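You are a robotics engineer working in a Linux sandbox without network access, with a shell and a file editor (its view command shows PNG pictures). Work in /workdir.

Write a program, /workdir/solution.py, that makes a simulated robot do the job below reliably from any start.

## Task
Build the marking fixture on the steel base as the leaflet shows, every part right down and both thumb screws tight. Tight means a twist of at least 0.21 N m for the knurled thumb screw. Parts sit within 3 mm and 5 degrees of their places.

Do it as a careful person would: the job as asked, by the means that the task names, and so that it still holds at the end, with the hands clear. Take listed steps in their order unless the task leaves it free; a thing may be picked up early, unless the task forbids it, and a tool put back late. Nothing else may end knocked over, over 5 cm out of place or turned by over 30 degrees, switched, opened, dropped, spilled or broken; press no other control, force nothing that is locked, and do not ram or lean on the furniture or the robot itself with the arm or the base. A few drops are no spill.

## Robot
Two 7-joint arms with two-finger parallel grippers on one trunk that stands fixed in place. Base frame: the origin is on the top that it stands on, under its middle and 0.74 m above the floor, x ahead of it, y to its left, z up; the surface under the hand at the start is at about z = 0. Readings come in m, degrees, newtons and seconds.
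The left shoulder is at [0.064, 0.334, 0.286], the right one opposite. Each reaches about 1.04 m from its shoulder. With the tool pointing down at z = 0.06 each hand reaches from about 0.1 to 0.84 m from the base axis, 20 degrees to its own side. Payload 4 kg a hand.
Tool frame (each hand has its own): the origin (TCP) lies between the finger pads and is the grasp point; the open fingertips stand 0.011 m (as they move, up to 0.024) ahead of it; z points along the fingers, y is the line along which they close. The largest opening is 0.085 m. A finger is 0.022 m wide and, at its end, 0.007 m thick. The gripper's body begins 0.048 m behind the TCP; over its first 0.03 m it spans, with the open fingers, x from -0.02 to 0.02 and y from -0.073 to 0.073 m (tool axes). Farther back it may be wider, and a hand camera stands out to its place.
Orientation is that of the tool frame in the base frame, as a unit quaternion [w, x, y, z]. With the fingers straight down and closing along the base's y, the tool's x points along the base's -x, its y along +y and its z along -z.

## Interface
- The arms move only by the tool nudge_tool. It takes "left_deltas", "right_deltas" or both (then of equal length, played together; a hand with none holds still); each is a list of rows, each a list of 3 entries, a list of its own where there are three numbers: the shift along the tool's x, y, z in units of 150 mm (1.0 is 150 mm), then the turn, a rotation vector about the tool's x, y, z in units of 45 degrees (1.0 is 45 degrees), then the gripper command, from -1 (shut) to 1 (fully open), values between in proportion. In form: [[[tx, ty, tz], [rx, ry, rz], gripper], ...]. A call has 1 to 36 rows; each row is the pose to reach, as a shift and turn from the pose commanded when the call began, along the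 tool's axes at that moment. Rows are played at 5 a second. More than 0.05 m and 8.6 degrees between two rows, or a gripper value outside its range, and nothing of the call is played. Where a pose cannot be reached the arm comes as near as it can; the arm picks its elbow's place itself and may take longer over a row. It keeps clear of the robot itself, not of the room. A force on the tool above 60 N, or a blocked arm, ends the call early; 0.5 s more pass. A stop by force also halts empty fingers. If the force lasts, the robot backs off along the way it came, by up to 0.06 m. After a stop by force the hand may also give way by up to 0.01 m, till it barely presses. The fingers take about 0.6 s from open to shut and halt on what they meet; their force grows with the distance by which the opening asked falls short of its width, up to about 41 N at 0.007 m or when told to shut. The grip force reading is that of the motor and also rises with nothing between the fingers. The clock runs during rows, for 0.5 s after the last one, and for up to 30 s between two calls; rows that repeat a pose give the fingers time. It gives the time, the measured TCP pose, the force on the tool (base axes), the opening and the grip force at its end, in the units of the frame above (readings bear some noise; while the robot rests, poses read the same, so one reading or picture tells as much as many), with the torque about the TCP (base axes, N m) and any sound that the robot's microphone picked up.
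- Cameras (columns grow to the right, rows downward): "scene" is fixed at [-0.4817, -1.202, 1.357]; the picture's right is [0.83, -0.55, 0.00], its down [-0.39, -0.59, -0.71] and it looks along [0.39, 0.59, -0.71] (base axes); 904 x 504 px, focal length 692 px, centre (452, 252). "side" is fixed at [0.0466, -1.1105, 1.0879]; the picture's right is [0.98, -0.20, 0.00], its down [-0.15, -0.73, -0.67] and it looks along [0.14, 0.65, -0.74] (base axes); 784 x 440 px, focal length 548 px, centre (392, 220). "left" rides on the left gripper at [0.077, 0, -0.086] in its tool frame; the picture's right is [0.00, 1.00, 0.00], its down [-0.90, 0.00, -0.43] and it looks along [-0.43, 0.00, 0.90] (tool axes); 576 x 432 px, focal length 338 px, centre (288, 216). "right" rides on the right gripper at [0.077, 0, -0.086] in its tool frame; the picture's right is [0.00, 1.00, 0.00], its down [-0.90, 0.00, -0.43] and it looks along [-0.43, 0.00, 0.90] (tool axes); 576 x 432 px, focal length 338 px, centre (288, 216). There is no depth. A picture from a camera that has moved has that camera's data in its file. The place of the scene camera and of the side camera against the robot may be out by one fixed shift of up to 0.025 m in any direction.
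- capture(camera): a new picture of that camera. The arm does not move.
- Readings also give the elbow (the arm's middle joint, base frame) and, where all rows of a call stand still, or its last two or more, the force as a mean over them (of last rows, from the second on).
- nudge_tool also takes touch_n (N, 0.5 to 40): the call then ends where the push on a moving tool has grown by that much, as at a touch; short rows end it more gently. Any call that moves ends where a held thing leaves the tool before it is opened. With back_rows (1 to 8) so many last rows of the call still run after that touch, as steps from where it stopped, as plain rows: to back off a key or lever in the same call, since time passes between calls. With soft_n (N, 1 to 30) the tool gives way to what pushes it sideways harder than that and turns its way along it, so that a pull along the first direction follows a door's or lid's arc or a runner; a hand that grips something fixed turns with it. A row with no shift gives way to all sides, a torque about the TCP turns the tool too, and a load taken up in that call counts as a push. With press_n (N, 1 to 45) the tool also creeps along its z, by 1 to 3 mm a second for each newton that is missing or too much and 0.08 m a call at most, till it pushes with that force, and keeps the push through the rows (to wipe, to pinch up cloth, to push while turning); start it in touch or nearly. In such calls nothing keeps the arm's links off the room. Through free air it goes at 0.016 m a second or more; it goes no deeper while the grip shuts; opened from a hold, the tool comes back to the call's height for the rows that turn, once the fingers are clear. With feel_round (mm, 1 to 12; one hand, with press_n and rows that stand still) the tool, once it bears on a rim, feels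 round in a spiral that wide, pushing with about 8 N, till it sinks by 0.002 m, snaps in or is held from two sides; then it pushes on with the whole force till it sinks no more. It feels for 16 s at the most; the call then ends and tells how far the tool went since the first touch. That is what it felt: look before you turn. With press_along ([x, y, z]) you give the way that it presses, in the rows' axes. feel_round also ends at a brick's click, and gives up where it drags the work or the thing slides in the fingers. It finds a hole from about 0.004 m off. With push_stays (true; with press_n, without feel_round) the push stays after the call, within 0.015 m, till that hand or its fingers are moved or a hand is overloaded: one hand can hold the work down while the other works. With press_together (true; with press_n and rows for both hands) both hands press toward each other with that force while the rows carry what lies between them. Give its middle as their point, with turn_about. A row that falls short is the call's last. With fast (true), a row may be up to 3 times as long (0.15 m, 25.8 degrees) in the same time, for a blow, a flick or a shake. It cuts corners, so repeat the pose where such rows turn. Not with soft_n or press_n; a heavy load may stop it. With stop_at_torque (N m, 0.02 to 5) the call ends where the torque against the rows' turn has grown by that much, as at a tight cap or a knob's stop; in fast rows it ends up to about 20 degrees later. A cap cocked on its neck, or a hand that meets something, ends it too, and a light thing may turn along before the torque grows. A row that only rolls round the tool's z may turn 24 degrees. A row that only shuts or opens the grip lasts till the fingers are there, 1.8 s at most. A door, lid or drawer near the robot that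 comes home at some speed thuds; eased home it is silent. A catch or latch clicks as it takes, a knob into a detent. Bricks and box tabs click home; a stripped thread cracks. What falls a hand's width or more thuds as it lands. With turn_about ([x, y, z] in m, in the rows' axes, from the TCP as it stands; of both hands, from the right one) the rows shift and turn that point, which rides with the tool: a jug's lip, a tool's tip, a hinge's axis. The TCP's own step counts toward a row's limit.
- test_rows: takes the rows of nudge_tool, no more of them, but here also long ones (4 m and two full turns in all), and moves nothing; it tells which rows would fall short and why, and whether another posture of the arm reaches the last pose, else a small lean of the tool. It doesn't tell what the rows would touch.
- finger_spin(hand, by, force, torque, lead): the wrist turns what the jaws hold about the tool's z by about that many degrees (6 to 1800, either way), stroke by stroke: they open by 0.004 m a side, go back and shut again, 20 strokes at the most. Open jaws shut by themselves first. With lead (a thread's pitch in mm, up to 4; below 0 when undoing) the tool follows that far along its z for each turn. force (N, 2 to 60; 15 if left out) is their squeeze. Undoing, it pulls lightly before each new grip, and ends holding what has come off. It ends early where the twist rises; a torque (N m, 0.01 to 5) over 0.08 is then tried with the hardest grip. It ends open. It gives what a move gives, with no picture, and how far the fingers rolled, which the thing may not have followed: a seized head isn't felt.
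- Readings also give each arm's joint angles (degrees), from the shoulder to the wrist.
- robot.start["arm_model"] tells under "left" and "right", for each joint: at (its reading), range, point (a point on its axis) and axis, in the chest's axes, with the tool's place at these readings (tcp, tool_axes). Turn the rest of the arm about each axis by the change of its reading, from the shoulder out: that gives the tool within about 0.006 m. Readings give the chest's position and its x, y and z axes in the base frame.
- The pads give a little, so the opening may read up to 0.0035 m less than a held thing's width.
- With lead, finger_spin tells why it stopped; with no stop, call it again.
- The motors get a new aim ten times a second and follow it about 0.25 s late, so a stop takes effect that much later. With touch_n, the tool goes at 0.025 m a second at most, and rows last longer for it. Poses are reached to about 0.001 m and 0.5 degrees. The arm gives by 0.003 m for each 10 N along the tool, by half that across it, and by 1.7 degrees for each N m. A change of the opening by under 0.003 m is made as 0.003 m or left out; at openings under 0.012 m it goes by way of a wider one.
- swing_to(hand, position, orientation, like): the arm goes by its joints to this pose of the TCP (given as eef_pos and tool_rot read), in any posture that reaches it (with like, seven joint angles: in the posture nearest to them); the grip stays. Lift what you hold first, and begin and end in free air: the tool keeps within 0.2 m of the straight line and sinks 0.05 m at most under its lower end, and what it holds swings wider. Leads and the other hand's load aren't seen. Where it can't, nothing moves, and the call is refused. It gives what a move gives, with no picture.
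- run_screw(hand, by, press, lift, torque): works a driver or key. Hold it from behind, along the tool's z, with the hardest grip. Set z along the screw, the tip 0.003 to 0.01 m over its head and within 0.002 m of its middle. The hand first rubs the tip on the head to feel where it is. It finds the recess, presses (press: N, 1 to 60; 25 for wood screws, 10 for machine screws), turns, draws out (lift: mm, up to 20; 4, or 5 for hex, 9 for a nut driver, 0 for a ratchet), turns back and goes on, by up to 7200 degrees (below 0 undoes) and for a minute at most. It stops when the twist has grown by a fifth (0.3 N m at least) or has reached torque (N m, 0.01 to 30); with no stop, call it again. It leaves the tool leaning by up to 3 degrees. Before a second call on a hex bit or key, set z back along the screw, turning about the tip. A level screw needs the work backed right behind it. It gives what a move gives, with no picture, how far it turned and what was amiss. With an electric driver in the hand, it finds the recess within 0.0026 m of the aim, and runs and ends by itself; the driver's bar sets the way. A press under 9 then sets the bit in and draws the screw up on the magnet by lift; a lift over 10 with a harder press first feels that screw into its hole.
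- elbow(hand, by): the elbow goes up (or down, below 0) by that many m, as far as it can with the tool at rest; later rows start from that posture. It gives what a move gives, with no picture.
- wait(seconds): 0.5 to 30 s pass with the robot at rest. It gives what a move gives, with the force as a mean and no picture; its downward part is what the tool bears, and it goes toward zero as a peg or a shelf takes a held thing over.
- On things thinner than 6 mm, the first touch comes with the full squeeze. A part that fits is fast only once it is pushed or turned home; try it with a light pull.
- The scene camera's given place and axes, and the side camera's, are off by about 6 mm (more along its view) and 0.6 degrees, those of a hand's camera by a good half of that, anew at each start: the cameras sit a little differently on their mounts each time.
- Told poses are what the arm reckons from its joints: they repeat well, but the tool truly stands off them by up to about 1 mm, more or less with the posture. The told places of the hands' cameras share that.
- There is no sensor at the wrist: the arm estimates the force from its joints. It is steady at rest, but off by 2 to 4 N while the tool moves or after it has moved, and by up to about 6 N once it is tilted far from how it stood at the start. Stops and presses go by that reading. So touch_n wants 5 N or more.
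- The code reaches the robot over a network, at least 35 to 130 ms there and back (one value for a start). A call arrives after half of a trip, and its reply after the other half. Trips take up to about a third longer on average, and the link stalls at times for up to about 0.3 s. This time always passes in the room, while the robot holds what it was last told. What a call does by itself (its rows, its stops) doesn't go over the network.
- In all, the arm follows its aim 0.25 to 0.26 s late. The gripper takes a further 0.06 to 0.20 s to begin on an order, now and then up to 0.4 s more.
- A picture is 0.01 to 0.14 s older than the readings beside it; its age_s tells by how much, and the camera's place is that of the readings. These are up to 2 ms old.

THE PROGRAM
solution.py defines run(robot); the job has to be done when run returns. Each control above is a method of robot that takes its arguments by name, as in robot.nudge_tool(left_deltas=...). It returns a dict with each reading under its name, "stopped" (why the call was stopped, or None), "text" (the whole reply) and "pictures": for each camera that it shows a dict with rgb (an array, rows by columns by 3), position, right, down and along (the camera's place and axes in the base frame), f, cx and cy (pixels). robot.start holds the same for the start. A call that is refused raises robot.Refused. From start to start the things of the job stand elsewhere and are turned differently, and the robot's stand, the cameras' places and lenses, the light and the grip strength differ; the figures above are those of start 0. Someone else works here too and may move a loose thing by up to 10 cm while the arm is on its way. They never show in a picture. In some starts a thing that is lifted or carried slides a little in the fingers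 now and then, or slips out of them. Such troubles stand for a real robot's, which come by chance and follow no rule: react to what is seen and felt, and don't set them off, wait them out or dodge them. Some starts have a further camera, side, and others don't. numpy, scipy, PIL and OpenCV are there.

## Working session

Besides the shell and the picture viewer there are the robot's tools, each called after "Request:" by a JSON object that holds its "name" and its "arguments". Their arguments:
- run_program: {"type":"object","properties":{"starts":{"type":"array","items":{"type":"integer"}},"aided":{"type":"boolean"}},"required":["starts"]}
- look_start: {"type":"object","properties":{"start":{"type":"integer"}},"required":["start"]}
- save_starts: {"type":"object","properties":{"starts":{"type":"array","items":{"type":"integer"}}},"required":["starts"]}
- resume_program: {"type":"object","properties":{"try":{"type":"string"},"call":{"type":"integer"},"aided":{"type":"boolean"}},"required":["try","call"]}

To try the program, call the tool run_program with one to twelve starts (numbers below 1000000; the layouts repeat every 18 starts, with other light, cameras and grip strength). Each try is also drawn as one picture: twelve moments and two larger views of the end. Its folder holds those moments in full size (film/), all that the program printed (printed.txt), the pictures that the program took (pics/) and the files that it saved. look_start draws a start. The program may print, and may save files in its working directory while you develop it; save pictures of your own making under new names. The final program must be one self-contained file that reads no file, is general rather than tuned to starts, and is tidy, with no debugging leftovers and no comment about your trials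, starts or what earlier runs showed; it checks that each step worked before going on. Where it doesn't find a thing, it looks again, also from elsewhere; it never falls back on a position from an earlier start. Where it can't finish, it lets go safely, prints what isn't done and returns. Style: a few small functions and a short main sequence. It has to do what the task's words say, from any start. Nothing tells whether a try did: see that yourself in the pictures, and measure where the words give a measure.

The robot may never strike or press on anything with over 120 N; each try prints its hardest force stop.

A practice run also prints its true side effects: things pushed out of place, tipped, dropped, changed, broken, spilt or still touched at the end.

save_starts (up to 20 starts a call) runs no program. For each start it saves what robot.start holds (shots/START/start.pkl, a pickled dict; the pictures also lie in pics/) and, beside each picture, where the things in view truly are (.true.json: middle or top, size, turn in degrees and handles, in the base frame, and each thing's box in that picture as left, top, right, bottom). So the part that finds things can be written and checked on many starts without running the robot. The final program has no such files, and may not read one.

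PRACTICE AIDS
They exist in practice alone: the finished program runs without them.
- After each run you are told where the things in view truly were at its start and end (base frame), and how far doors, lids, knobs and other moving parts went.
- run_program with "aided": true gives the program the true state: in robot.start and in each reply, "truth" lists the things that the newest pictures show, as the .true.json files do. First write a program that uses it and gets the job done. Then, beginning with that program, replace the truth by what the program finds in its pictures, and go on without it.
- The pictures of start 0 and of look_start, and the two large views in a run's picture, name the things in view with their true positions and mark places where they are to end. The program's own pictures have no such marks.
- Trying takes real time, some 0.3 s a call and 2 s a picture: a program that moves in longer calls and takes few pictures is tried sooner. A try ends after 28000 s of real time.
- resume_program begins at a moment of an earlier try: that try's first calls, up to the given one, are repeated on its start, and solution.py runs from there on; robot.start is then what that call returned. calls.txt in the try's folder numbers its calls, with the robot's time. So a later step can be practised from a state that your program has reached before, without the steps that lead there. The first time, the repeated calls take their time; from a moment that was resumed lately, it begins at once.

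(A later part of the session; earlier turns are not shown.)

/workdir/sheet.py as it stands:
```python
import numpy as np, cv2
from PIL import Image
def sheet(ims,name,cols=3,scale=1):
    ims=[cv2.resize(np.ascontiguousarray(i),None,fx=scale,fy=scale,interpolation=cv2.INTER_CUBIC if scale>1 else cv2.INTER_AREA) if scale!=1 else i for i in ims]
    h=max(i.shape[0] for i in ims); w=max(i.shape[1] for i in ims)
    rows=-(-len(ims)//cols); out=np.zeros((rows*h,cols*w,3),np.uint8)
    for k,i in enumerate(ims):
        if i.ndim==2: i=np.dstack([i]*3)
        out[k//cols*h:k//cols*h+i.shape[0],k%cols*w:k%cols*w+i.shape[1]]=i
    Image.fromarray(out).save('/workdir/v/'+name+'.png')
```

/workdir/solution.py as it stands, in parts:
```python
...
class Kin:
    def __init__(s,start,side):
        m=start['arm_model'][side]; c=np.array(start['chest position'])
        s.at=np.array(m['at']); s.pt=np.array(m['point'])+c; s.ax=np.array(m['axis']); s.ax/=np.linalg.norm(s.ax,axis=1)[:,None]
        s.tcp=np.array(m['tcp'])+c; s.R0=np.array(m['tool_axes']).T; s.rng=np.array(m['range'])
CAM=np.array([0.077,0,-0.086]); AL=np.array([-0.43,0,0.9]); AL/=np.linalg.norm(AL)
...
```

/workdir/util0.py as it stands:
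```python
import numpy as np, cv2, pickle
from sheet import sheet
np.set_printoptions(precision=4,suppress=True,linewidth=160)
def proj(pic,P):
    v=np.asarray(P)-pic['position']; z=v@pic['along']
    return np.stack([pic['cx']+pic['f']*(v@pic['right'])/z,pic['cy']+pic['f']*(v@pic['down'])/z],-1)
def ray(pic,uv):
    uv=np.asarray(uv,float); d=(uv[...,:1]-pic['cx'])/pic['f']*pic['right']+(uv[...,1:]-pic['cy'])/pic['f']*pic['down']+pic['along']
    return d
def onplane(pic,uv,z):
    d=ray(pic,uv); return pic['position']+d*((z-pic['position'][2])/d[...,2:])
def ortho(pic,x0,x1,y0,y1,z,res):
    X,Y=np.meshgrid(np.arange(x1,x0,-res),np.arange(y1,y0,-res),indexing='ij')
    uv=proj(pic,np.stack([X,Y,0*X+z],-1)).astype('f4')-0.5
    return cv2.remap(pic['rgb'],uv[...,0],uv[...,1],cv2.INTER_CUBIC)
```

Request:
{"name": "run_program", "arguments": {"starts": [8], "aided": true}}

```text
start 8: the program ran to its end; ended at 68 s after 37 calls; force stops 0; side effects: none; picture: runs/007_start8/film.png
truly, at the start (base frame, m): blue nest plate middle [0.406, 0.279, 0.017], turned -3.0 degrees; dowel pin middle [0.497, -0.38, 0.015], turned 180.0 degrees; grooved post middle [0.441, -0.276, 0.046], turned -89.0 degrees; dowel pin middle [0.435, -0.425, 0.015], turned -118.0 degrees; grooved post middle [0.442, -0.336, 0.046], turned 91.0 degrees; round spigot middle [0.323, 0.555, 0.011], turned -17.0 degrees; brass stop pin middle [0.224, 0.528, 0.019], turned -3.0 degrees; round spigot middle [0.164, 0.395, 0.011], turned -156.0 degrees; brass stop pin middle [0.287, 0.35, 0.019], turned 168.0 degrees; round spigot middle [0.575, 0.402, 0.011], turned 85.0 degrees; brass stop pin middle [0.516, 0.075, 0.019], turned 106.0 degrees; orange beam shield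 middle [0.369, -0.181, 0.049], turned -74.0 degrees; knurled thumb screw middle [0.213, -0.304, 0.014], turned -177.0 degrees; knurled thumb screw middle [0.378, -0.432, 0.014], turned 157.0 degrees; plate rest middle [0.406, 0.279, 0.006], turned -93.0 degrees; spigot block middle [0.377, 0.427, 0.008], turned -90.0 degrees
truly, at the end (base frame, m): blue nest plate middle [0.406, 0.279, 0.017], turned -3.0 degrees; dowel pin middle [0.497, -0.38, 0.015], turned 180.0 degrees; grooved post middle [0.441, -0.276, 0.046], turned -89.0 degrees; dowel pin middle [0.435, -0.425, 0.015], turned -118.0 degrees; grooved post middle [0.442, -0.336, 0.046], turned 91.0 degrees; round spigot middle [0.323, 0.555, 0.011], turned -17.0 degrees; brass stop pin middle [0.224, 0.528, 0.019], turned -3.0 degrees; round spigot middle [0.164, 0.395, 0.011], turned -156.0 degrees; brass stop pin middle [0.287, 0.35, 0.019], turned 168.0 degrees; round spigot middle [0.575, 0.402, 0.011], turned 85.0 degrees; brass stop pin middle [0.516, 0.075, 0.019], turned 106.0 degrees; orange beam shield middle [0.369, -0.181, 0.049], turned -74.0 degrees; knurled thumb screw middle [0.213, -0.304, 0.014], turned -177.0 degrees; knurled thumb screw middle [0.378, -0.432, 0.014], turned 157.0 degrees; shield rest middle [0.369, -0.181, 0.01], turned -74.0 degrees; screw block middle [0.361, -0.307, 0.008], turned -89.0 degrees
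swing [ 0.36 -0.12  0.25] [ 0.3601 -0.1199  0.2499] [76.6, 14.9, 52.3, 105.8, -12.7, 65.6, -109.6] None 13.2
time_s: 13.2
left_eef_pos: [0.4525, 0.3019, 0.2403]
left_tool_rot: [0.001, 0.0, 1.0, 0.0]
left_contact_force: [0.1, -0.1, -0.1]
left_torque: [0.04, 0.03, 0.02]
left_width: 0.0851
left_finger_force: 0.0
left_joint angles: [-43.7, 34.7, -75.2, 99.7, 35.1, 73.5, 140.2]
left_elbow: [0.223, 0.4989, 0.6351]
right_eef_pos: [0.3601, -0.1199, 0.2499]
right_tool_rot: [0.001, 0.709, -0.705, 0.001]
right_contact_force: [-1.3, 0.2, -0.3]
right_torque: [-0.17, -0.31, 0.15]
right_width: 0.0851
right_finger_force: 0.1
right_joint angles: [76.6, 14.9, 52.3, 105.8, -12.7, 65.6, -109.6]
right_elbow: [0.0939, -0.2219, 0.6908]
chest position: [-0.0, 0.0001, 0.2859]
chest axes: [[1.0, 0.0, 0.0], [0.0, 1.0, 0.0], [0.0, 0.0, 1.0]]
swing [0.36  0.089 0.362] [0.3596 0.0896 0.3618] [-38.0, 11.7, -35.4, 121.1, -62.4, 72.0, -52.9] None 23.6
swing [0.4  0.33 0.3 ] [0.4001 0.3299 0.3002] [-1.8, 5.7, -1.7, 101.8, 0.2, 72.7, -0.2] None 4.1
swing [0.153 0.    0.237] [1.540e-01 2.000e-04 2.373e-01] [78.6, 14.2, 20.6, 106.7, -18.9, 69.3, -49.9] None 10.4
swing [ 0.115 -0.086  0.205] [ 0.1151 -0.086   0.205 ] [47.2, 0.6, 1.4, 134.0, -31.6, 53.0, -61.6] None 2.4
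swing [0.185 0.    0.304] [1.845e-01 3.000e-04 3.040e-01] [35.8, 30.8, -10.2, 87.3, -28.9, 99.4, -41.3] None 3.1
swing [ 0.3 -0.1  0.2] [ 0.2995 -0.1001  0.1998] [61.3, 11.0, 21.0, 116.7, -5.1, 53.0, -37.6] None 3.2
[0.142, -0.341, 0.035] {'stopped': None, 'right hand would fall short': 'row 1 (row 1: joint 4 at its end (1 is at the shoulder); short by 0.17 m and 0.0 degrees; no clear posture reaches the last pose from here; it does with the tool turned by [0.0, 30.0, 0.0] degrees about the base axes)', 'pictures': {}}
right hand would fall short: row 1 (row 1: joint 4 at its end (1 is at the shoulder); short by 0.17 m and 0.0 degrees; no clear posture reaches the last pose from here; it does with the tool turned by [0.0, 30.0, 0.0] degrees about the base axes)
[0.057, 0.067, 0.04] {'stopped': None, 'every row is in reach': '', 'pictures': {}}
every row is in reach
[0.1, 0.0, 0.04] {'stopped': None, 'every row is in reach': '', 'pictures': {}}
every row is in reach
[0.13, 0.0, 0.04] {'stopped': None, 'every row is in reach': '', 'pictures': {}}
every row is in reach
```

```bash
cd /workdir; python3 -c "
from util0 import *
o=pickle.load(open('runs/007_start8/shots.pkl','rb'))
ims=[]
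for k in (0,1,2,3,5,6):
    pic=o[k][5]; p,R,w=o[k][6]; print(p,w)
    X,Z=np.meshgrid(np.arange(0.14,-0.14,-0.0005),np.arange(0.22,-0.04,-0.0005))
    uv=proj(pic,p+np.stack([X,0*X,Z],-1)).astype('f4')-0.5
    im=cv2.remap(pic['rgb'],uv[...,0],uv[...,1],cv2.INTER_CUBIC); im=(255*(im/255.)**0.6).astype('u1')
    for a in range(0,560,40): cv2.line(im,(a,0),(a,520),(255,0,0) if a==280 else (255,255,0),1)
    for a in range(0,520,40): cv2.line(im,(0,a),(560,a),(255,0,0) if a==440 else (255,255,0),1)
    ims.append(im)
ims+=[x[5]['rgb'] for x in o[7:]]
sheet(ims,'a',3)
"
```

```text
[ 0.3601 -0.1199  0.2499] 0.0851
[ 0.3601 -0.1199  0.2499] 0.048
[ 0.3601 -0.1199  0.2498] 0.0131
[ 0.3601 -0.1199  0.2498] 0.0
[ 0.36   -0.1201  0.2496] 0.0848
[ 0.36   -0.1201  0.2495] 0.0131
```

View /workdir/v/a.png

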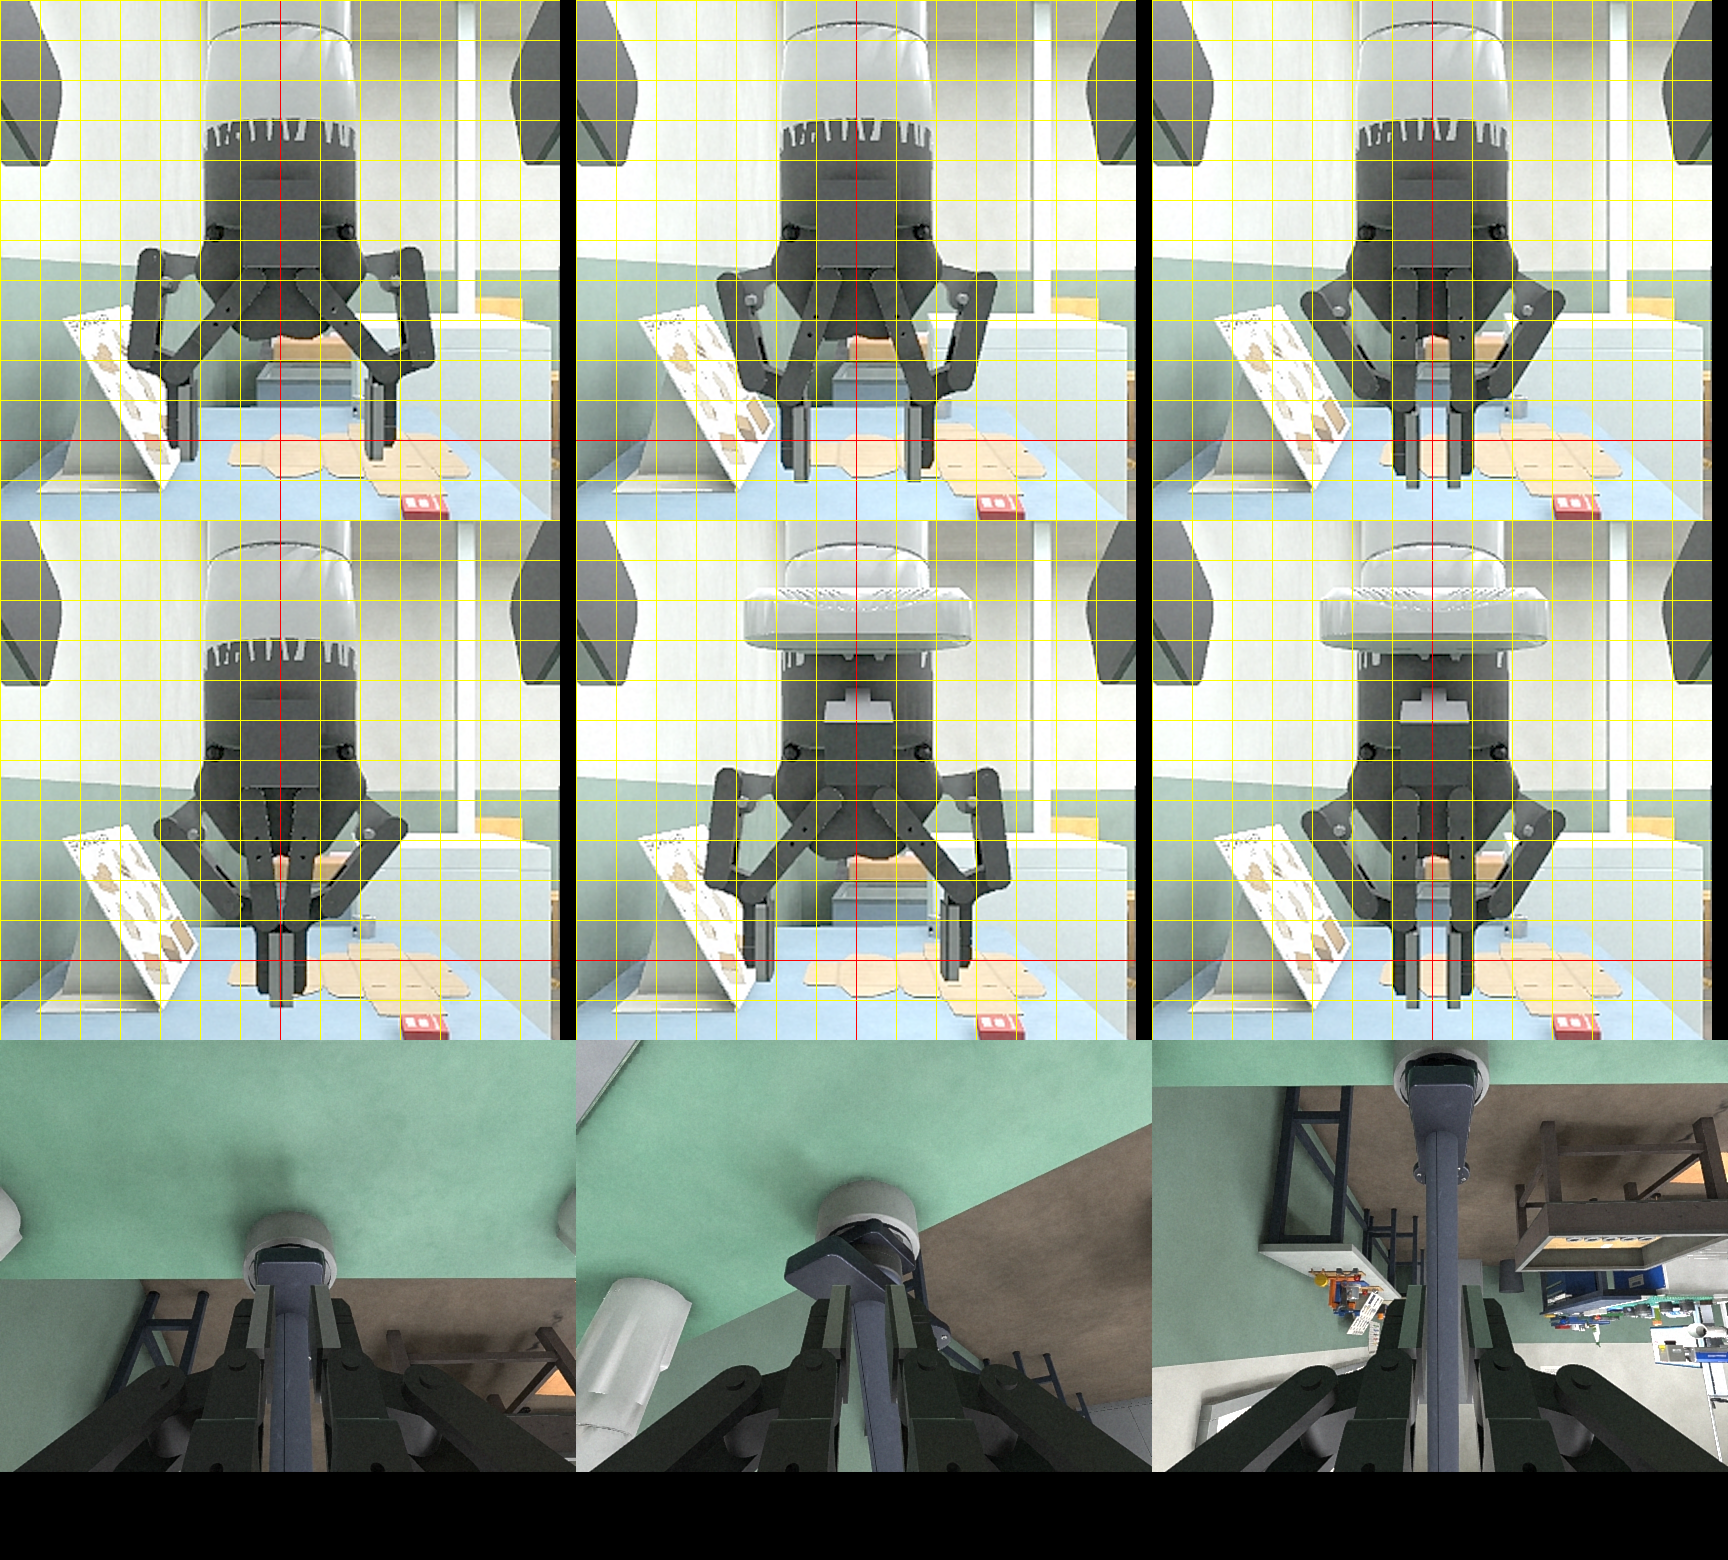

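```bash
cd /workdir; python3 -c "
from util0 import *
o=pickle.load(open('runs/007_start8/shots.pkl','rb'))
ims=[]
for k in (4,):
    pic=o[k][5]; p,R,w=o[k][6]; print(p,w)
    X,Z=np.meshgrid(np.arange(0.14,-0.14,-0.0005),np.arange(0.22,-0.04,-0.0005))
    uv=proj(pic,p+np.stack([X,0*X,Z],-1)).astype('f4')-0.5
    im=cv2.remap(pic['rgb'],uv[...,0],uv[...,1],cv2.INTER_CUBIC); im=(255*(im/255.)**0.6).astype('u1')
    for a in range(0,560,40): cv2.line(im,(a,0),(a,520),(255,0,0) if a==280 else (255,255,0),1)
    for a in range(0,520,40): cv2.line(im,(0,a),(560,a),(255,0,0) if a==440 else (255,255,0),1)
    ims.append(im)
for s in (6,13):
    pic=pickle.load(open(f'shots/{s}/start.pkl','rb'))['pictures']['scene']
    X,Z=np.meshgrid(np.arange(-0.14,0.14,0.0005),np.arange(0.22,-0.04,-0.0005))
    if s==13: pic=pickle.load(open(f'shots/3/start.pkl','rb'))['pictures']['scene']
    else: pic=pickle.load(open(f'shots/17/start.pkl','rb'))['pictures']['scene']
    print(pic['position'])
    uv=proj(pic,np.stack([X,0*X,Z],-1)).astype('f4')-0.5
    im=cv2.remap(pic['rgb'],uv[...,0],uv[...,1],cv2.INTER_CUBIC); im=(255*(im/255.)**0.6).astype('u1')
    for a in range(0,560,40): cv2.line(im,(a,0),(a,520),(255,0,0) if a==280 else (255,255,0),1)
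    for a in range(0,520,40): cv2.line(im,(0,a),(560,a),(255,0,0) if a==440 else (255,255,0),1)
    ims.append(im)
sheet(ims,'a',3)
# mast foot from two hand views
def tri(a,b,ua,ub):
    A=np.zeros((3,3));B=np.zeros(3)
    for pic,u in((a,ua),(b,ub)):
        d=ray(pic,u);d/=np.linalg.norm(d);M=np.eye(3)-np.outer(d,d);A+=M;B+=M@pic['position']
    return np.linalg.solve(A,B)
print(tri(o[8][5],o[9][5],[210,242],[258,50]),tri(o[8][5],o[9][5],[250,205],[322,50]))
print(onplane(o[7][5],[[290,170],[19,185],[558,190]],0))
"
```

```text
[ 0.3597 -0.1196  0.2502] 0.0848
[ 0.5042 -0.7969  0.6908]
[ 0.4976 -0.766   0.6876]
[0.0666 0.0244 0.1022] [ 0.0776 -0.0277  0.1059]
[[ 0.056  -0.0024  0.    ]
 [ 0.0362  0.2916  0.    ]
 [ 0.0307 -0.2975  0.    ]]
```

View /workdir/v/a.png

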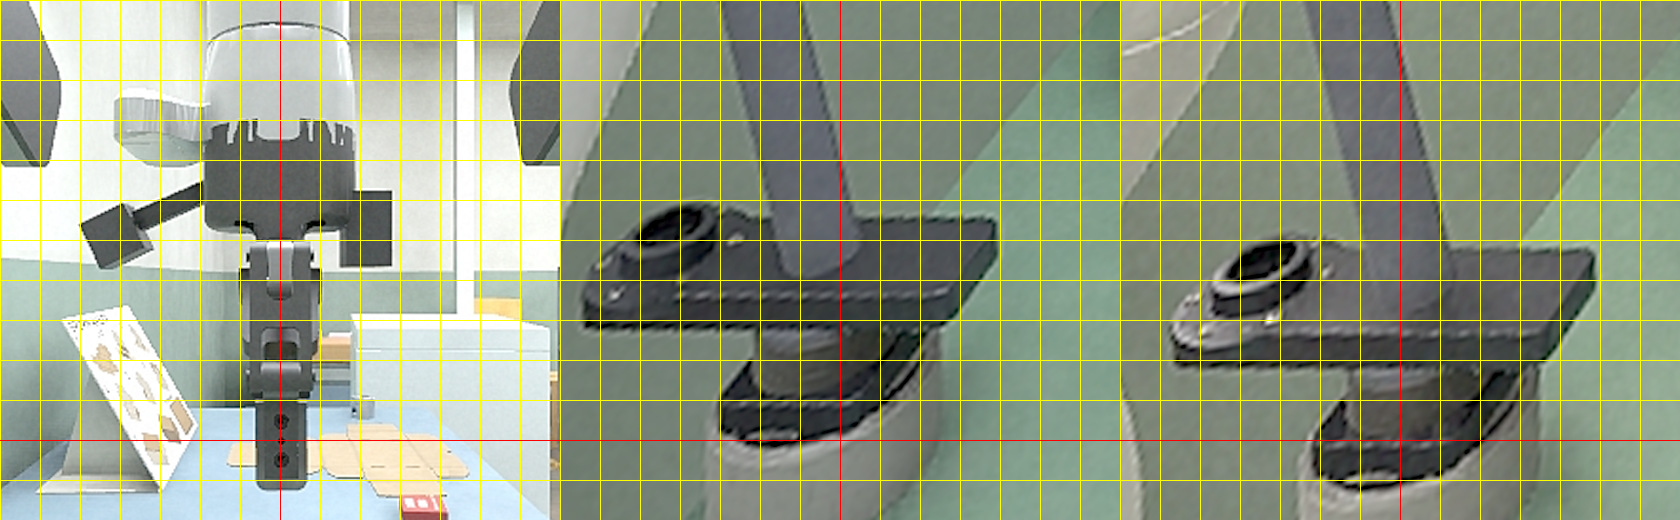

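```bash
mkdir -p /workdir/src; cd /workdir
cat > src/a_geometry.py <<'E'
"""Builds the marking fixture on the steel base, in the order of the leaflet.

The hand cameras find every thing by matching its known shape. Each part is taken with a grip that
leaves the hand room both where it lies and where it goes, felt into its place, and checked there.
Lengths are in metres (shapes in millimetres), angles in degrees, poses are 4 x 4 matrices.
"""
import itertools
from dataclasses import dataclass, field

import cv2
import numpy as np
from scipy.optimize import least_squares
from scipy.spatial.transform import Rotation

MM = 0.001
UP = np.array([0.0, 0.0, 1.0])


class Trouble(Exception):
    """A step did not work."""


# ---------------------------------------------------------------- poses and solids

def pose(place=(0, 0, 0), rotvec=(0, 0, 0)):
    frame = np.eye(4)
    frame[:3, :3] = Rotation.from_rotvec(rotvec, degrees=True).as_matrix()
    frame[:3, 3] = place
    return frame


def shift(x=0.0, y=0.0, z=0.0):
    return pose((x, y, z))


def turn(x=0.0, y=0.0, z=0.0):
    return pose(rotvec=(x, y, z))


def rotvec(frame):
    return Rotation.from_matrix(frame[..., :3, :3]).as_rotvec(degrees=True)


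def apply(frame, points):
    return points @ np.swapaxes(frame[..., :3, :3], -1, -2) + frame[..., None, :3, 3]


def inverse(frame):
    return np.linalg.inv(frame)


def length(vectors):
    return np.linalg.norm(vectors, axis=-1)


def unit(vectors):
    return vectors / (length(vectors)[..., None] + 1e-12)


def tilt(frame):
    return np.degrees(np.arccos(np.clip(frame[2, 2], -1, 1)))


@dataclass
class Solid:
    """A union of boxes and cylinders: their frames, their half sizes and which of them are round."""
    frames: np.ndarray = field(default_factory=lambda: np.zeros((0, 4, 4)))
    halves: np.ndarray = field(default_factory=lambda: np.zeros((0, 3)))
    round: np.ndarray = field(default_factory=lambda: np.zeros(0, bool))

    def __add__(self, other):
        return Solid(*(np.concatenate(pair) for pair in zip(vars(self).values(), vars(other).values())))

    def at(self, frame):
        return Solid(frame @ self.frames, self.halves, self.round)

    def distance(self, points):
        """How far each point lies outside the solid (below 0: inside)."""
        nearest = np.full(points.shape[:-1], np.inf)
        for frame, half, is_round in zip(self.frames, self.halves, self.round):
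            x, y, z = np.moveaxis(abs((points - frame[:3, 3]) @ frame[:3, :3]), -1, 0)
            over = np.array([np.hypot(x, y) - half[0], z - half[2]] if is_round else
                            [x - half[0], y - half[1], z - half[2]])
            outside = np.sqrt((np.maximum(over, 0) ** 2).sum(0))
            nearest = np.minimum(nearest, outside + np.minimum(over.max(0), 0))
        return nearest

    def hides(self, eye, points, grow=-0.3 * MM):
        """Whether the solid stands between the eye and each point."""
        back, half = inverse(self.frames), self.halves[:, None] + grow
        start = apply(back, eye[None])
        way = apply(back, points) - start + 1e-12
        near, far = (-np.sign(way) * half - start) / way, (np.sign(way) * half - start) / way
        a, b = (way[..., :2] ** 2).sum(-1), (way * start)[..., :2].sum(-1)
        square = b * b - a * ((start[..., :2] ** 2).sum(-1) - half[..., 0] ** 2)
        root = np.sign(square) * np.sqrt(abs(square))
        near[self.round, :, :2] = ((-b - root) / a)[self.round, :, None]
        far[self.round, :, :2] = ((-b + root) / a)[self.round, :, None]
        return (np.maximum(near.max(-1), 0) < np.minimum(far.min(-1), 1)).any(0)


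def box(x, y, z, is_round=False):
    """A box between these (low, high) limits, in millimetres."""
    low, high = np.array([x, y, z], float).T * MM
    return Solid(pose((low + high) / 2)[None], (high - low)[None] / 2, np.array([is_round]))


def rod(radius, low, high, x=0, y=0):
    """An upright cylinder, in millimetres."""
    return box((x - radius, x + radius), (y - radius, y + radius), (low, high), True)


def union(solids):
    return sum(solids, Solid())


E
cat > src/b_arm.py <<'E'
# ---------------------------------------------------------------- the robot

OPEN = 0.085
DOWN = turn(y=180)
CAMERA = pose((0.077, 0, -0.0865), (-20.0, -20.0, 88.37))
MAST = (rod(57, 0, 50) + rod(40, 50, 85) + box((-120, 78), (-31, 31), (82, 108))
        + rod(20, 0, 800).at(pose((0, 0, 0.09), (0, -16, 0))))
ARM_FEET = union(rod(47, 0, 300, 60, y) + box((-5, 60), (y - 30, y + 30), (0, 130)) for y in (330, -330))


def fingertip(opening):
    """How far the fingertips stand ahead of the TCP at this opening."""
    return np.sqrt(0.0572 ** 2 - (opening / 2 - 0.005) ** 2) - 0.033


def hand_balls(opening):
    """The hand as balls in the tool frame: rows of x, y, z and radius."""
    side, tip = opening / 2 / MM, fingertip(opening) / MM
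    finger = [(x, side + y, tip - z, 0) for x in (-11, -5.5, 0, 5.5, 11)
              for y, z in ((0, 0), (3.5, 0), (7, 0), (0, 7), (13, 7), (0, 14), (13, 14), (0, 22), (14, 22))]
    knuckle, joint = np.array([0, 58, -62 - 0.3 * side, 12]), np.array([0, side + 21, tip - 47, 12])
    links = [*np.linspace(joint, knuckle, 4), (0, side + 8, tip - 32, 7), (0, side + 7, tip - 47, 11),
             (0, side / 2 + 10, tip - 65, 12), (0, 12, -62, 13), (0, 32, -80, 13)]
    finger += [np.add(ball, (x, 0, 0, 0)) for ball in links for x in (-7, 7)]
    half = finger + [(62, 28, -160, 22), (-42, 6, -100, 17), (-42, 6, -115, 17)]
    body = [(82, 0, -102, 22), (55, 0, -118, 12), (62, 0, -160, 22)] + [(0, 0, -z, 41) for z in range(125, 260, 25)]
    return np.vstack([half, np.multiply(half, (1, -1, 1, 1)), body]) * MM


def clearance(balls, frames, solid):
    """The least gap between the solid and these balls, for each frame that they are put in."""
    return (solid.distance(apply(frames, balls[:, :3])) - balls[:, 3]).min(-1)


class Arm:
    """One arm: its kinematics, its readings and its commands."""

    def __init__(self, robot, side):
        model, chest = robot.start["arm_model"][side], np.array(robot.start["chest position"])
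        self.robot, self.side, self.opening = robot, side, OPEN
        self.known_angles, self.limits = np.array(model["at"]), np.array(model["range"])
        self.pivots, self.axes = np.array(model["point"]) + chest, unit(np.array(model["axis"]))
        self.known_tool = pose(model["tcp"] + chest, rotvec(np.array(model["tool_axes"]).T))
        self.mount_error = np.zeros(6)
        self.read(robot.start)

    def read(self, reply):
        w, *xyz = reply[self.side + "_tool_rot"]
        self.tool = pose(reply[self.side + "_eef_pos"], Rotation.from_quat([*xyz, w]).as_rotvec(degrees=True))
        self.angles = np.array(reply[self.side + "_joint angles"])
        self.force = np.array(reply[self.side + "_contact_force"])
        self.width = reply[self.side + "_width"]
        return reply

    def chain(self, angles):
        """For rows of joint angles: the tool's poses, and each joint's place and axis."""
        frames, pivots, axes = np.tile(np.eye(4), (len(angles), 1, 1)), [], []
        for pivot, axis, change in zip(self.pivots, self.axes, (angles - self.known_angles).T):
            pivots.append(frames[:, :3, :3] @ pivot + frames[:, :3, 3])
            axes.append(frames[:, :3, :3] @ axis)
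            step = np.tile(np.eye(4), (len(angles), 1, 1))
            step[:, :3, :3] = Rotation.from_rotvec(change[:, None] * axis, degrees=True).as_matrix()
            step[:, :3, 3] = pivot - step[:, :3, :3] @ pivot
            frames = frames @ step
        return frames @ self.known_tool, np.stack(pivots, 1), np.stack(axes, 1)

    def solve(self, goals, angles, rounds=25):
        """Joint angles near the given ones that reach the goals, and whether they do within the limits."""
        for _ in range(rounds):
            tools, pivots, axes = self.chain(angles)
            miss = np.hstack([goals[:, :3, 3] - tools[:, :3, 3], 0.3 * np.radians(rotvec(goals @ inverse(tools)))])
            slope = np.concatenate([np.cross(axes, tools[:, None, :3, 3] - pivots), 0.3 * axes], 2)
            normal = slope.swapaxes(1, 2) @ slope + 1e-4 * np.eye(6)
            step = np.degrees(slope @ np.linalg.solve(normal, miss[..., None]))[..., 0]
            angles = angles + step / np.maximum(1, abs(step).max(1, keepdims=True) / 25)
        return angles, length(miss) < MM

    def slack(self, angles):
        return np.minimum(angles - self.limits[:, 0], self.limits[:, 1] - angles).min(-1)

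    def postures(self, goals):
        """Several postures for each goal: which goal each is for, and its joint angles."""
        upright = self.chain(np.zeros((1, 7)))[2][0, :, 2]
        wrists = (goals @ shift(z=-0.31))[:, :3, 3] - self.pivots[0]
        seeds = [((heading - swivel) * upright[0], 25, swivel * upright[2], 100, 0, 55, 0)
                 for heading in np.degrees(np.arctan2(wrists[:, 1], wrists[:, 0])) for swivel in (-70, -35, 0, 35, 70)]
        which = np.repeat(np.arange(len(goals)), 5)
        angles, reached = self.solve(goals[which], np.array(seeds))
        angles = (angles + 180) % 360 - 180
        good = reached & (self.slack(angles) > 4)
        return which[good], angles[good]

    def links(self, angles):
        """The upper arm and forearm as balls (middles, radii) for rows of joint angles, and the tool's poses."""
        tools, pivots, _ = self.chain(angles)
        runs = [np.linspace(pivots[:, a], pivots[:, b], n, axis=1) for a, b, n in ((1, 3, 8), (3, 5, 7), (5, 6, 4))]
        return np.concatenate(runs, 1), np.repeat([0.06, 0.05, 0.045], [8, 7, 4]), tools

    def solid(self):
        """The arm as it stands, as something to keep clear of."""
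        middles, radii, _ = self.links(self.angles[None])
        hand = box((-60, 102), (-78, 78), (-180, 25)).at(self.tool)
        return hand + union(rod(r, -r, r).at(pose(middle)) for middle, r in zip(middles[0], radii / MM))

    def gaps(self, angles, room, balls):
        """For rows of joint angles: the gap of the links and that of the hand, to the room and to the arm itself."""
        middles, radii, tools = self.links(angles)
        hand = apply(tools, balls[:, :3])
        links = (room.distance(middles) - radii).min(1)
        wrist = (ARM_FEET.distance(middles[:, 9:]) - radii[9:]).min(1)
        own = (length(hand[:, ::3, None] - middles[:, None, :8]) - radii[:8] - balls[::3, None, 3]).min((1, 2))
        return np.minimum.reduce([links, wrist, own]), ((room + ARM_FEET).distance(hand) - balls[:, 3]).min(1)

    def play(self, goals, **options):
        """Plays these tool poses as rows."""
        steps = inverse(self.tool) @ np.array(goals)
        grip = float(np.clip(2 * self.opening / OPEN - 1, -1, 1))
        rows = [[(step[:3, 3] / 0.15).tolist(), (rotvec(step) / 45).tolist(), grip] for step in steps]
        return self.read(self.robot.nudge_tool(**{self.side + "_deltas": rows}, **options))

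    def line(self, goal, stride=0.03, **options):
        """Moves the tool straight to the goal."""
        step = inverse(self.tool) @ goal
        count = int(min(36, 1 + max(length(step[:3, 3]) / stride, length(rotvec(step)) / 7)))
        shares = np.arange(1, count + 1) / count
        return self.play([self.tool @ pose(step[:3, 3] * s, rotvec(step) * s) for s in shares], **options)

    def grip(self, opening):
        self.opening = opening
        self.play([self.tool] * 3)

    def swing(self, angles):
        """Goes by the joints to this posture."""
        goal = self.chain(angles[None])[0][0]
        *xyz, w = Rotation.from_matrix(goal[:3, :3]).as_quat().tolist()
        try:
            reply = self.read(self.robot.swing_to(hand=self.side, position=goal[:3, 3].tolist(),
                                                  orientation=[w, *xyz], like=angles.tolist()))
        except self.robot.Refused as refusal:
            raise Trouble(f"the {self.side} arm cannot go there: {refusal}")
        if reply["stopped"]:
            raise Trouble(reply["stopped"])


def route(arm, goal, room, balls):
    """Postures that take the arm to the goal posture with room to spare, or None."""
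    def is_clear(start, end):
        count = 2 + int(abs(end - start).max() / 3)
        gaps = np.minimum(*arm.gaps(np.linspace(start, end, count), room, balls))
        return gaps.min() > wanted

    ends = np.minimum(*arm.gaps(np.array([arm.angles, goal]), room, balls))
    wanted = min(0.02, ends.min() - 3 * MM)
    if is_clear(arm.angles, goal):
        return [goal]
    chance = np.random.default_rng(0)
    spread = np.linspace(0.2, 1.5, 150)[:, None] * (25, 15, 25, 15, 25, 20, 30)
    stops = (arm.angles + goal) / 2 + (0, -8, 0, -8, 0, 8, 0) + spread * chance.normal(size=spread.shape)
    stops = stops[(arm.slack(stops) > 4) & (np.minimum(*arm.gaps(stops, room, balls)) > 0.03)]
    for stop in sorted(stops, key=lambda stop: length(stop - arm.angles) + length(stop - goal)):
        if is_clear(arm.angles, stop) and is_clear(stop, goal):
            return [stop, goal]
    return None


def travel(arm, goals, room, balls):
    """Takes the arm to the handiest one of these tool poses."""
    which, angles = arm.postures(np.array(goals))
    if len(which):
        gaps = np.minimum(*arm.gaps(angles, room, balls))
        costs = length(angles - arm.angles) + 2 * abs(angles[:, 2]) + 4000 * np.maximum(0.05 - gaps, 0)
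        for index in [i for i in np.argsort(costs) if gaps[i] > 0.012][:6]:
            path = route(arm, angles[index], room, balls)
            if path:
                for posture in path:
                    arm.swing(posture)
                return
    raise Trouble(f"the {arm.side} arm finds no clear way")


def aims(eye, target):
    """Tool poses that put the hand's camera at the eye, looking at the target."""
    along = unit(np.subtract(target, eye))
    lean = unit(np.cross(-UP, along)) * np.degrees(np.arccos(-along[2]))
    return [pose(eye, lean) @ DOWN @ turn(z=roll) @ inverse(CAMERA) for roll in range(0, 360, 15)]


E
cat > src/x_survey.py <<'E'
import pickle,time
def walls(x,y):
    return box((-900,900),(-1500,1500),(-200,0))+box((x,x+200),(-1500,1500),(0,1500))+box((-900,900),(y,y+200),(0,1500))
BASES={0:(192,-155),1:(277,50),2:(277,-50),3:(277,0),4:(277,-50),5:(277,0),6:(277,-50),7:(277,-150),8:(277,50),9:(277,-50),10:(277,-50),11:(227,-100),12:(277,-50),13:(277,100),14:(277,50),15:(227,100),16:(227,0),17:(277,50)}
def run(robot):
    arms={s:Arm(robot,s) for s in('left','right')}
    pl=[t for t in robot.start['truth'] if 'shield' in t['name']][0]['centre']
    lay=[k for k,c in {0:(0.272,-0.391),1:(0.291,-0.186),2:(0.359,-0.288),3:(0.283,-0.234),4:(0.416,-0.274),5:(0.362,-0.216),6:(0.382,-0.279),7:(0.303,-0.384),8:(0.369,-0.181),9:(0.293,-0.281),10:(0.382,-0.267),11:(0.301,-0.333),12:(0.265,-0.286),13:(0.355,-0.134),14:(0.339,-0.193),15:(0.338,-0.14),16:(0.267,-0.226),17:(0.341,-0.182)}.items() if abs(c[0]-pl[0])+abs(c[1]-pl[1])<0.003][0]
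    bx,by=BASES[lay]
    room0=walls(bx+490,by+590)+MAST+box((480,800),(by-330,by+330),(0,130))+box((560,800),(by-330,by+330),(0,270))+box((100,600),(-700,700),(0,100))
    out=[]; truth={}
    balls=hand_balls(OPEN)
    def look(arm,eye,target):
        other=arms['left' if arm.side=='right' else 'right']
        t=time.time(); ts=arm.robot_time if hasattr(arm,'robot_time') else 0; q0=arm.angles
        try: travel(arm,aims(eye,target),room0+other.solid(),balls)
        except Trouble as e: print('TROUBLE',eye,e); return
        t1=time.time()
        rep=arm.read(robot.wait(seconds=0.5))
        r=robot.capture(camera=arm.side); pic=r['pictures'][arm.side]
        for th in r['truth']: truth[th['name'],tuple(th['centre'])]=th
        out.append(dict(side=arm.side,tool=arm.tool,angles=arm.angles,pic=pic,other=other.angles,width=arm.width))
        print(arm.side,np.round(eye,2),arm.angles,'dq',abs(arm.angles-q0).max().round(),rep['time_s'],round(t1-t,1),round(time.time()-t1,1))
    bx,by=bx*MM,by*MM
    for side,s in(('right',-1),('left',1)):
        arm=arms[side]
        for x,y,tx in((0.45,0.42,0.45),(0.25,0.42,0.2)): look(arm,(x,by+s*y,0.42),(tx,by+s*y,0))
    for side,s in(('right',-1),('left',1)):
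        arm=arms[side]
        for x,y,tx in((0.22,0.14,0.15),(0.45,0.14,0.45)): look(arm,(x,by+s*y,0.42),(tx,by+s*y,0))
        for dx,dy in((0.1,0.0),(0.0,s*0.1)): look(arm,(bx+dx,by+dy,0.27),(bx,by,0))
        look(arm,(0.35,s*0.33,0.42),(0.25,s*0.33,0))
    pickle.dump(dict(views=out,truth=list(truth.values()),start=robot.start,layout=lay),open('survey.pkl','wb'))
E
cat src/a_geometry.py src/b_arm.py src/x_survey.py > solution.py; python3 -c "
import pickle,time,numpy as np
from solution import *
class R: start=pickle.load(open('shots/0/start.pkl','rb'))
a=Arm(R,'left'); t=time.time(); w,q=a.postures(np.array(aims((0.3,0.2,0.42),(0.3,0.2,0)))); print(time.time()-t,len(w)); print(q[:7].round())
t=time.time(); g=a.gaps(q,walls(690,440)+MAST+Arm(R,'right').solid(),hand_balls(OPEN)); print(time.time()-t,g[0][:7],g[1][:7],len(hand_balls(OPEN)))
"
```

```text
0.01731109619140625 110
[[ -88.   33. -114.  117.    8.   65.   60.]
 [ -89.  -17.  -61.  117.  -36.   87.  128.]
 [ -26.   -7.  -15.  118.  -28.   75.  110.]
 [  31.  -10.   34.  119.  -21.   71.  100.]
 [ 100.  -47.   56.  120.   21.   70.   38.]
 [ -73.   39. -108.  112.   14.   72.   65.]
 [ -87.   10.  -90.  112.  -15.   74.  107.]]
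0.015623331069946289 [-0.14450671  0.02435027  0.02432938  0.01017057 -0.1593699  -0.15294152
 -0.01988354] [0.05910566 0.05910566 0.05910566 0.05910566 0.05910566 0.06387577
 0.06387577] 141
```

Request:
{"name": "run_program", "arguments": {"starts": [0,8], "aided": true}}

```text
start 0: the program ran to its end; ended at 54 s after 42 calls; force stops 0; side effects: none; picture: runs/008_start0/film.png
truly, at the start (base frame, m): blue nest plate middle [0.277, 0.09, 0.017], turned 0.0 degrees; dowel pin middle [0.377, -0.485, 0.015], turned 65.0 degrees; grooved post middle [0.326, -0.48, 0.046], turned -97.0 degrees; dowel pin middle [0.411, -0.445, 0.015], turned 156.0 degrees; grooved post middle [0.319, -0.54, 0.046], turned 83.0 degrees; round spigot middle [0.525, 0.17, 0.011], turned 135.0 degrees; brass stop pin middle [0.233, 0.045, 0.016], turned 46.0 degrees; round spigot middle [0.025, 0.191, 0.011], turned 48.0 degrees; brass stop pin middle [0.396, 0.002, 0.019], turned -173.0 degrees; round spigot middle [0.226, 0.387, 0.011], turned 27.0 degrees; orange beam shield middle [0.272, -0.391, 0.049], turned -90.0 degrees; knurled thumb screw middle [0.445, -0.578, 0.014], turned -154.0 degrees; knurled thumb screw middle [0.223, -0.646, 0.014], turned 79.0 degrees; plate rest middle [0.277, 0.09, 0.006], turned -90.0 degrees; fixture leaflet middle [0.598, -0.145, 0.133], turned -90.0 degrees; shield rest middle [0.272, -0.391, 0.01], turned -90.0 degrees
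truly, at the end (base frame, m): blue nest plate middle [0.277, 0.09, 0.017], turned 0.0 degrees; dowel pin middle [0.377, -0.485, 0.015], turned 65.0 degrees; grooved post middle [0.326, -0.48, 0.046], turned -97.0 degrees; dowel pin middle [0.411, -0.445, 0.015], turned 156.0 degrees; grooved post middle [0.319, -0.54, 0.046], turned 83.0 degrees; round spigot middle [0.525, 0.17, 0.011], turned 135.0 degrees; brass stop pin middle [0.233, 0.045, 0.016], turned 46.0 degrees; round spigot middle [0.025, 0.191, 0.011], turned 48.0 degrees; brass stop pin middle [0.396, 0.002, 0.019], turned -173.0 degrees; round spigot middle [0.226, 0.387, 0.011], turned 27.0 degrees; brass stop pin middle [0.057, 0.067, 0.019], turned 24.0 degrees; orange beam shield middle [0.272, -0.391, 0.049], turned -90.0 degrees; knurled thumb screw middle [0.445, -0.578, 0.014], turned -154.0 degrees; knurled thumb screw middle [0.223, -0.646, 0.014], turned 79.0 degrees; shield rest middle [0.272, -0.391, 0.01], turned -90.0 degrees; spigot block middle [0.277, 0.227, 0.008], turned -90.0 degrees
right [ 0.45 -0.57  0.42] [ -15.3   30.5   -1.6   70.5   22.3   92.5 -123. ] dq 52.0 4.1 1.0 0.8
right [ 0.25 -0.57  0.42] [ -37.    23.8    1.6   85.2   13.5   99.9 -157.9] dq 35.0 7.8 0.7 0.9
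left [0.45 0.26 0.42] [ -2.8  32.   -1.3  67.9 -11.4 102.4 151.3] dq 47.0 11.7 0.9 0.7
left [0.25 0.26 0.42] [ 10.8  11.4   9.  103.3  -8.9  97.  164.7] dq 35.0 15.3 0.8 0.8
right [ 0.22 -0.3   0.42] [  10.1    9.7  -10.7  106.7    2.4   97.9 -170.9] dq 47.0 19.3 0.9 0.8
right [ 0.45 -0.3   0.42] [  20.    28.3   -1.    74.4   16.5   97.4 -141.6] dq 32.0 22.6 0.9 0.6
right [ 0.29 -0.16  0.27] [  49.5   17.1  -10.6  117.8   11.8   62.3 -109.2] dq 43.0 26.4 0.8 0.8
right [ 0.19 -0.26  0.27] [  22.9    9.3   -4.3  128.4  -10.3   57.7 -152.3] dq 43.0 30.5 0.8 0.7
right [ 0.35 -0.33  0.42] [  11.7   25.8    2.6   85.6    6.3  105.6 -157.6] dq 48.0 34.8 1.0 0.7
left [ 0.22 -0.01  0.42] [ 47.6  31.   -0.9  75.1 -20.2 101.9 147.6] dq 37.0 38.3 0.8 0.8
left [ 0.45 -0.01  0.42] [ 24.9  35.4   1.8  62.2 -24.8  92.2 113. ] dq 35.0 41.9 0.8 0.7
left [ 0.29 -0.16  0.27] [ 37.9  50.9 -10.5  73.7 -31.3  79.3 114. ] dq 16.0 45.2 0.6 0.7
left [ 0.19 -0.05  0.27] [ 42.5  35.4 -20.8  91.1 -11.8  61.2 160. ] dq 46.0 50.2 1.0 0.9
left [0.35 0.33 0.42] [ -7.4  27.6  -3.5  83.6  -2.4 107.3 168.1] dq 50.0 54.4 1.0 0.7

start 8: the program ran to its end; ended at 62 s after 42 calls; force stops 0; side effects: none; picture: runs/008_start8/film.png
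truly, at the start (base frame, m): blue nest plate middle [0.406, 0.279, 0.017], turned -3.0 degrees; dowel pin middle [0.497, -0.38, 0.015], turned 180.0 degrees; grooved post middle [0.441, -0.276, 0.046], turned -89.0 degrees; dowel pin middle [0.435, -0.425, 0.015], turned -118.0 degrees; grooved post middle [0.442, -0.336, 0.046], turned 91.0 degrees; round spigot middle [0.323, 0.555, 0.011], turned -17.0 degrees; brass stop pin middle [0.224, 0.528, 0.019], turned -3.0 degrees; round spigot middle [0.164, 0.395, 0.011], turned -156.0 degrees; brass stop pin middle [0.287, 0.35, 0.019], turned 168.0 degrees; round spigot middle [0.575, 0.402, 0.011], turned 85.0 degrees; brass stop pin middle [0.516, 0.075, 0.019], turned 106.0 degrees; orange beam shield middle [0.369, -0.181, 0.049], turned -74.0 degrees; knurled thumb screw middle [0.213, -0.304, 0.014], turned -177.0 degrees; knurled thumb screw middle [0.378, -0.432, 0.014], turned 157.0 degrees; plate rest middle [0.406, 0.279, 0.006], turned -93.0 degrees; spigot block middle [0.377, 0.427, 0.008], turned -90.0 degrees
truly, at the end (base frame, m): blue nest plate middle [0.406, 0.279, 0.017], turned -3.0 degrees; dowel pin middle [0.497, -0.38, 0.015], turned 180.0 degrees; grooved post middle [0.441, -0.276, 0.046], turned -89.0 degrees; dowel pin middle [0.435, -0.425, 0.015], turned -118.0 degrees; grooved post middle [0.442, -0.336, 0.046], turned 91.0 degrees; round spigot middle [0.323, 0.555, 0.011], turned -17.0 degrees; brass stop pin middle [0.224, 0.528, 0.019], turned -3.0 degrees; round spigot middle [0.164, 0.395, 0.011], turned -156.0 degrees; brass stop pin middle [0.287, 0.35, 0.019], turned 168.0 degrees; round spigot middle [0.575, 0.402, 0.011], turned 85.0 degrees; brass stop pin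 middle [0.516, 0.075, 0.019], turned 106.0 degrees; orange beam shield middle [0.369, -0.181, 0.049], turned -74.0 degrees; knurled thumb screw middle [0.213, -0.304, 0.014], turned -177.0 degrees; knurled thumb screw middle [0.378, -0.432, 0.014], turned 157.0 degrees; screw block middle [0.361, -0.307, 0.008], turned -89.0 degrees; plate rest middle [0.406, 0.279, 0.006], turned -93.0 degrees
right [ 0.45 -0.37  0.42] [-18.5  31.7  -2.3  68.5 -10.8 102.2 151.3] dq 39.0 3.6 0.8 0.7
right [ 0.25 -0.37  0.42] [-15.2  11.6   5.2 102.5  -3.1  97.4 170. ] dq 34.0 7.0 0.7 0.8
left [0.45 0.47 0.42] [-58.8   1.1 -20.2 111.2 -24.8  54.8  66. ] dq 74.0 12.6 1.4 0.9
left [0.25 0.47 0.42] [-62.2 -28.5   0.3 127.7 -13.7  67.   51.9] dq 30.0 15.8 0.7 0.7
right [ 0.22 -0.09  0.42] [ 44.7  23.2   0.5  87.3 -12.2 101.3 168. ] dq 60.0 20.3 1.0 0.8
right [ 0.45 -0.09  0.42] [ 17.1  35.5   1.9  62.  -19.5 100.5 133.9] dq 34.0 24.0 0.7 0.6
right [0.38 0.05 0.27] [ 23.1  46.6  -9.4  81.2 -28.4  78.9 112.9] dq 22.0 27.0 0.6 0.8
right [ 0.28 -0.05  0.27] [ 19.2  32.3 -15.5 102.8 -25.2  60.7 166.6] dq 54.0 31.6 1.0 0.8
right [ 0.35 -0.33  0.42] [ -9.8  25.6   0.4  85.7  -6.7 105.7 159.3] dq 45.0 35.7 0.8 0.6
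left [0.22 0.19 0.42] [ -6.5 -28.9  -1.5 129.  -23.5  79.   67.4] dq 56.0 40.1 0.9 0.7
left [0.45 0.19 0.42] [ -4.6  -2.   -8.9 114.  -21.6  50.4  52.1] dq 29.0 43.5 0.6 0.7
left [0.38 0.05 0.27] [ 19.3  13.7 -14.2 123.1 -21.   36.8  25.2] dq 27.0 46.8 0.6 0.7
left [0.28 0.15 0.27] [ 5.160e+01  1.580e+01  1.000e-01  1.151e+02  3.600e+00  5.330e+01
 -1.436e+02] dq 169.0 57.2 2.8 0.9
left [0.35 0.33 0.42] [  14.8   23.2    0.3   88.4    9.8  103.2 -148.1] dq 50.0 61.6 0.9 0.7
```

```bash
cd /workdir; ls runs
```

```text
002_start6
003_start0
005_start0
006_start0
007_start8
008_start0
008_start8
```

```bash
cd /workdir; sed -i 's/^        print(arm.side,np.round(eye.*$//' src/x_survey.py; cat src/a_geometry.py src/b_arm.py src/x_survey.py > solution.py
```

```text
(no output)
```

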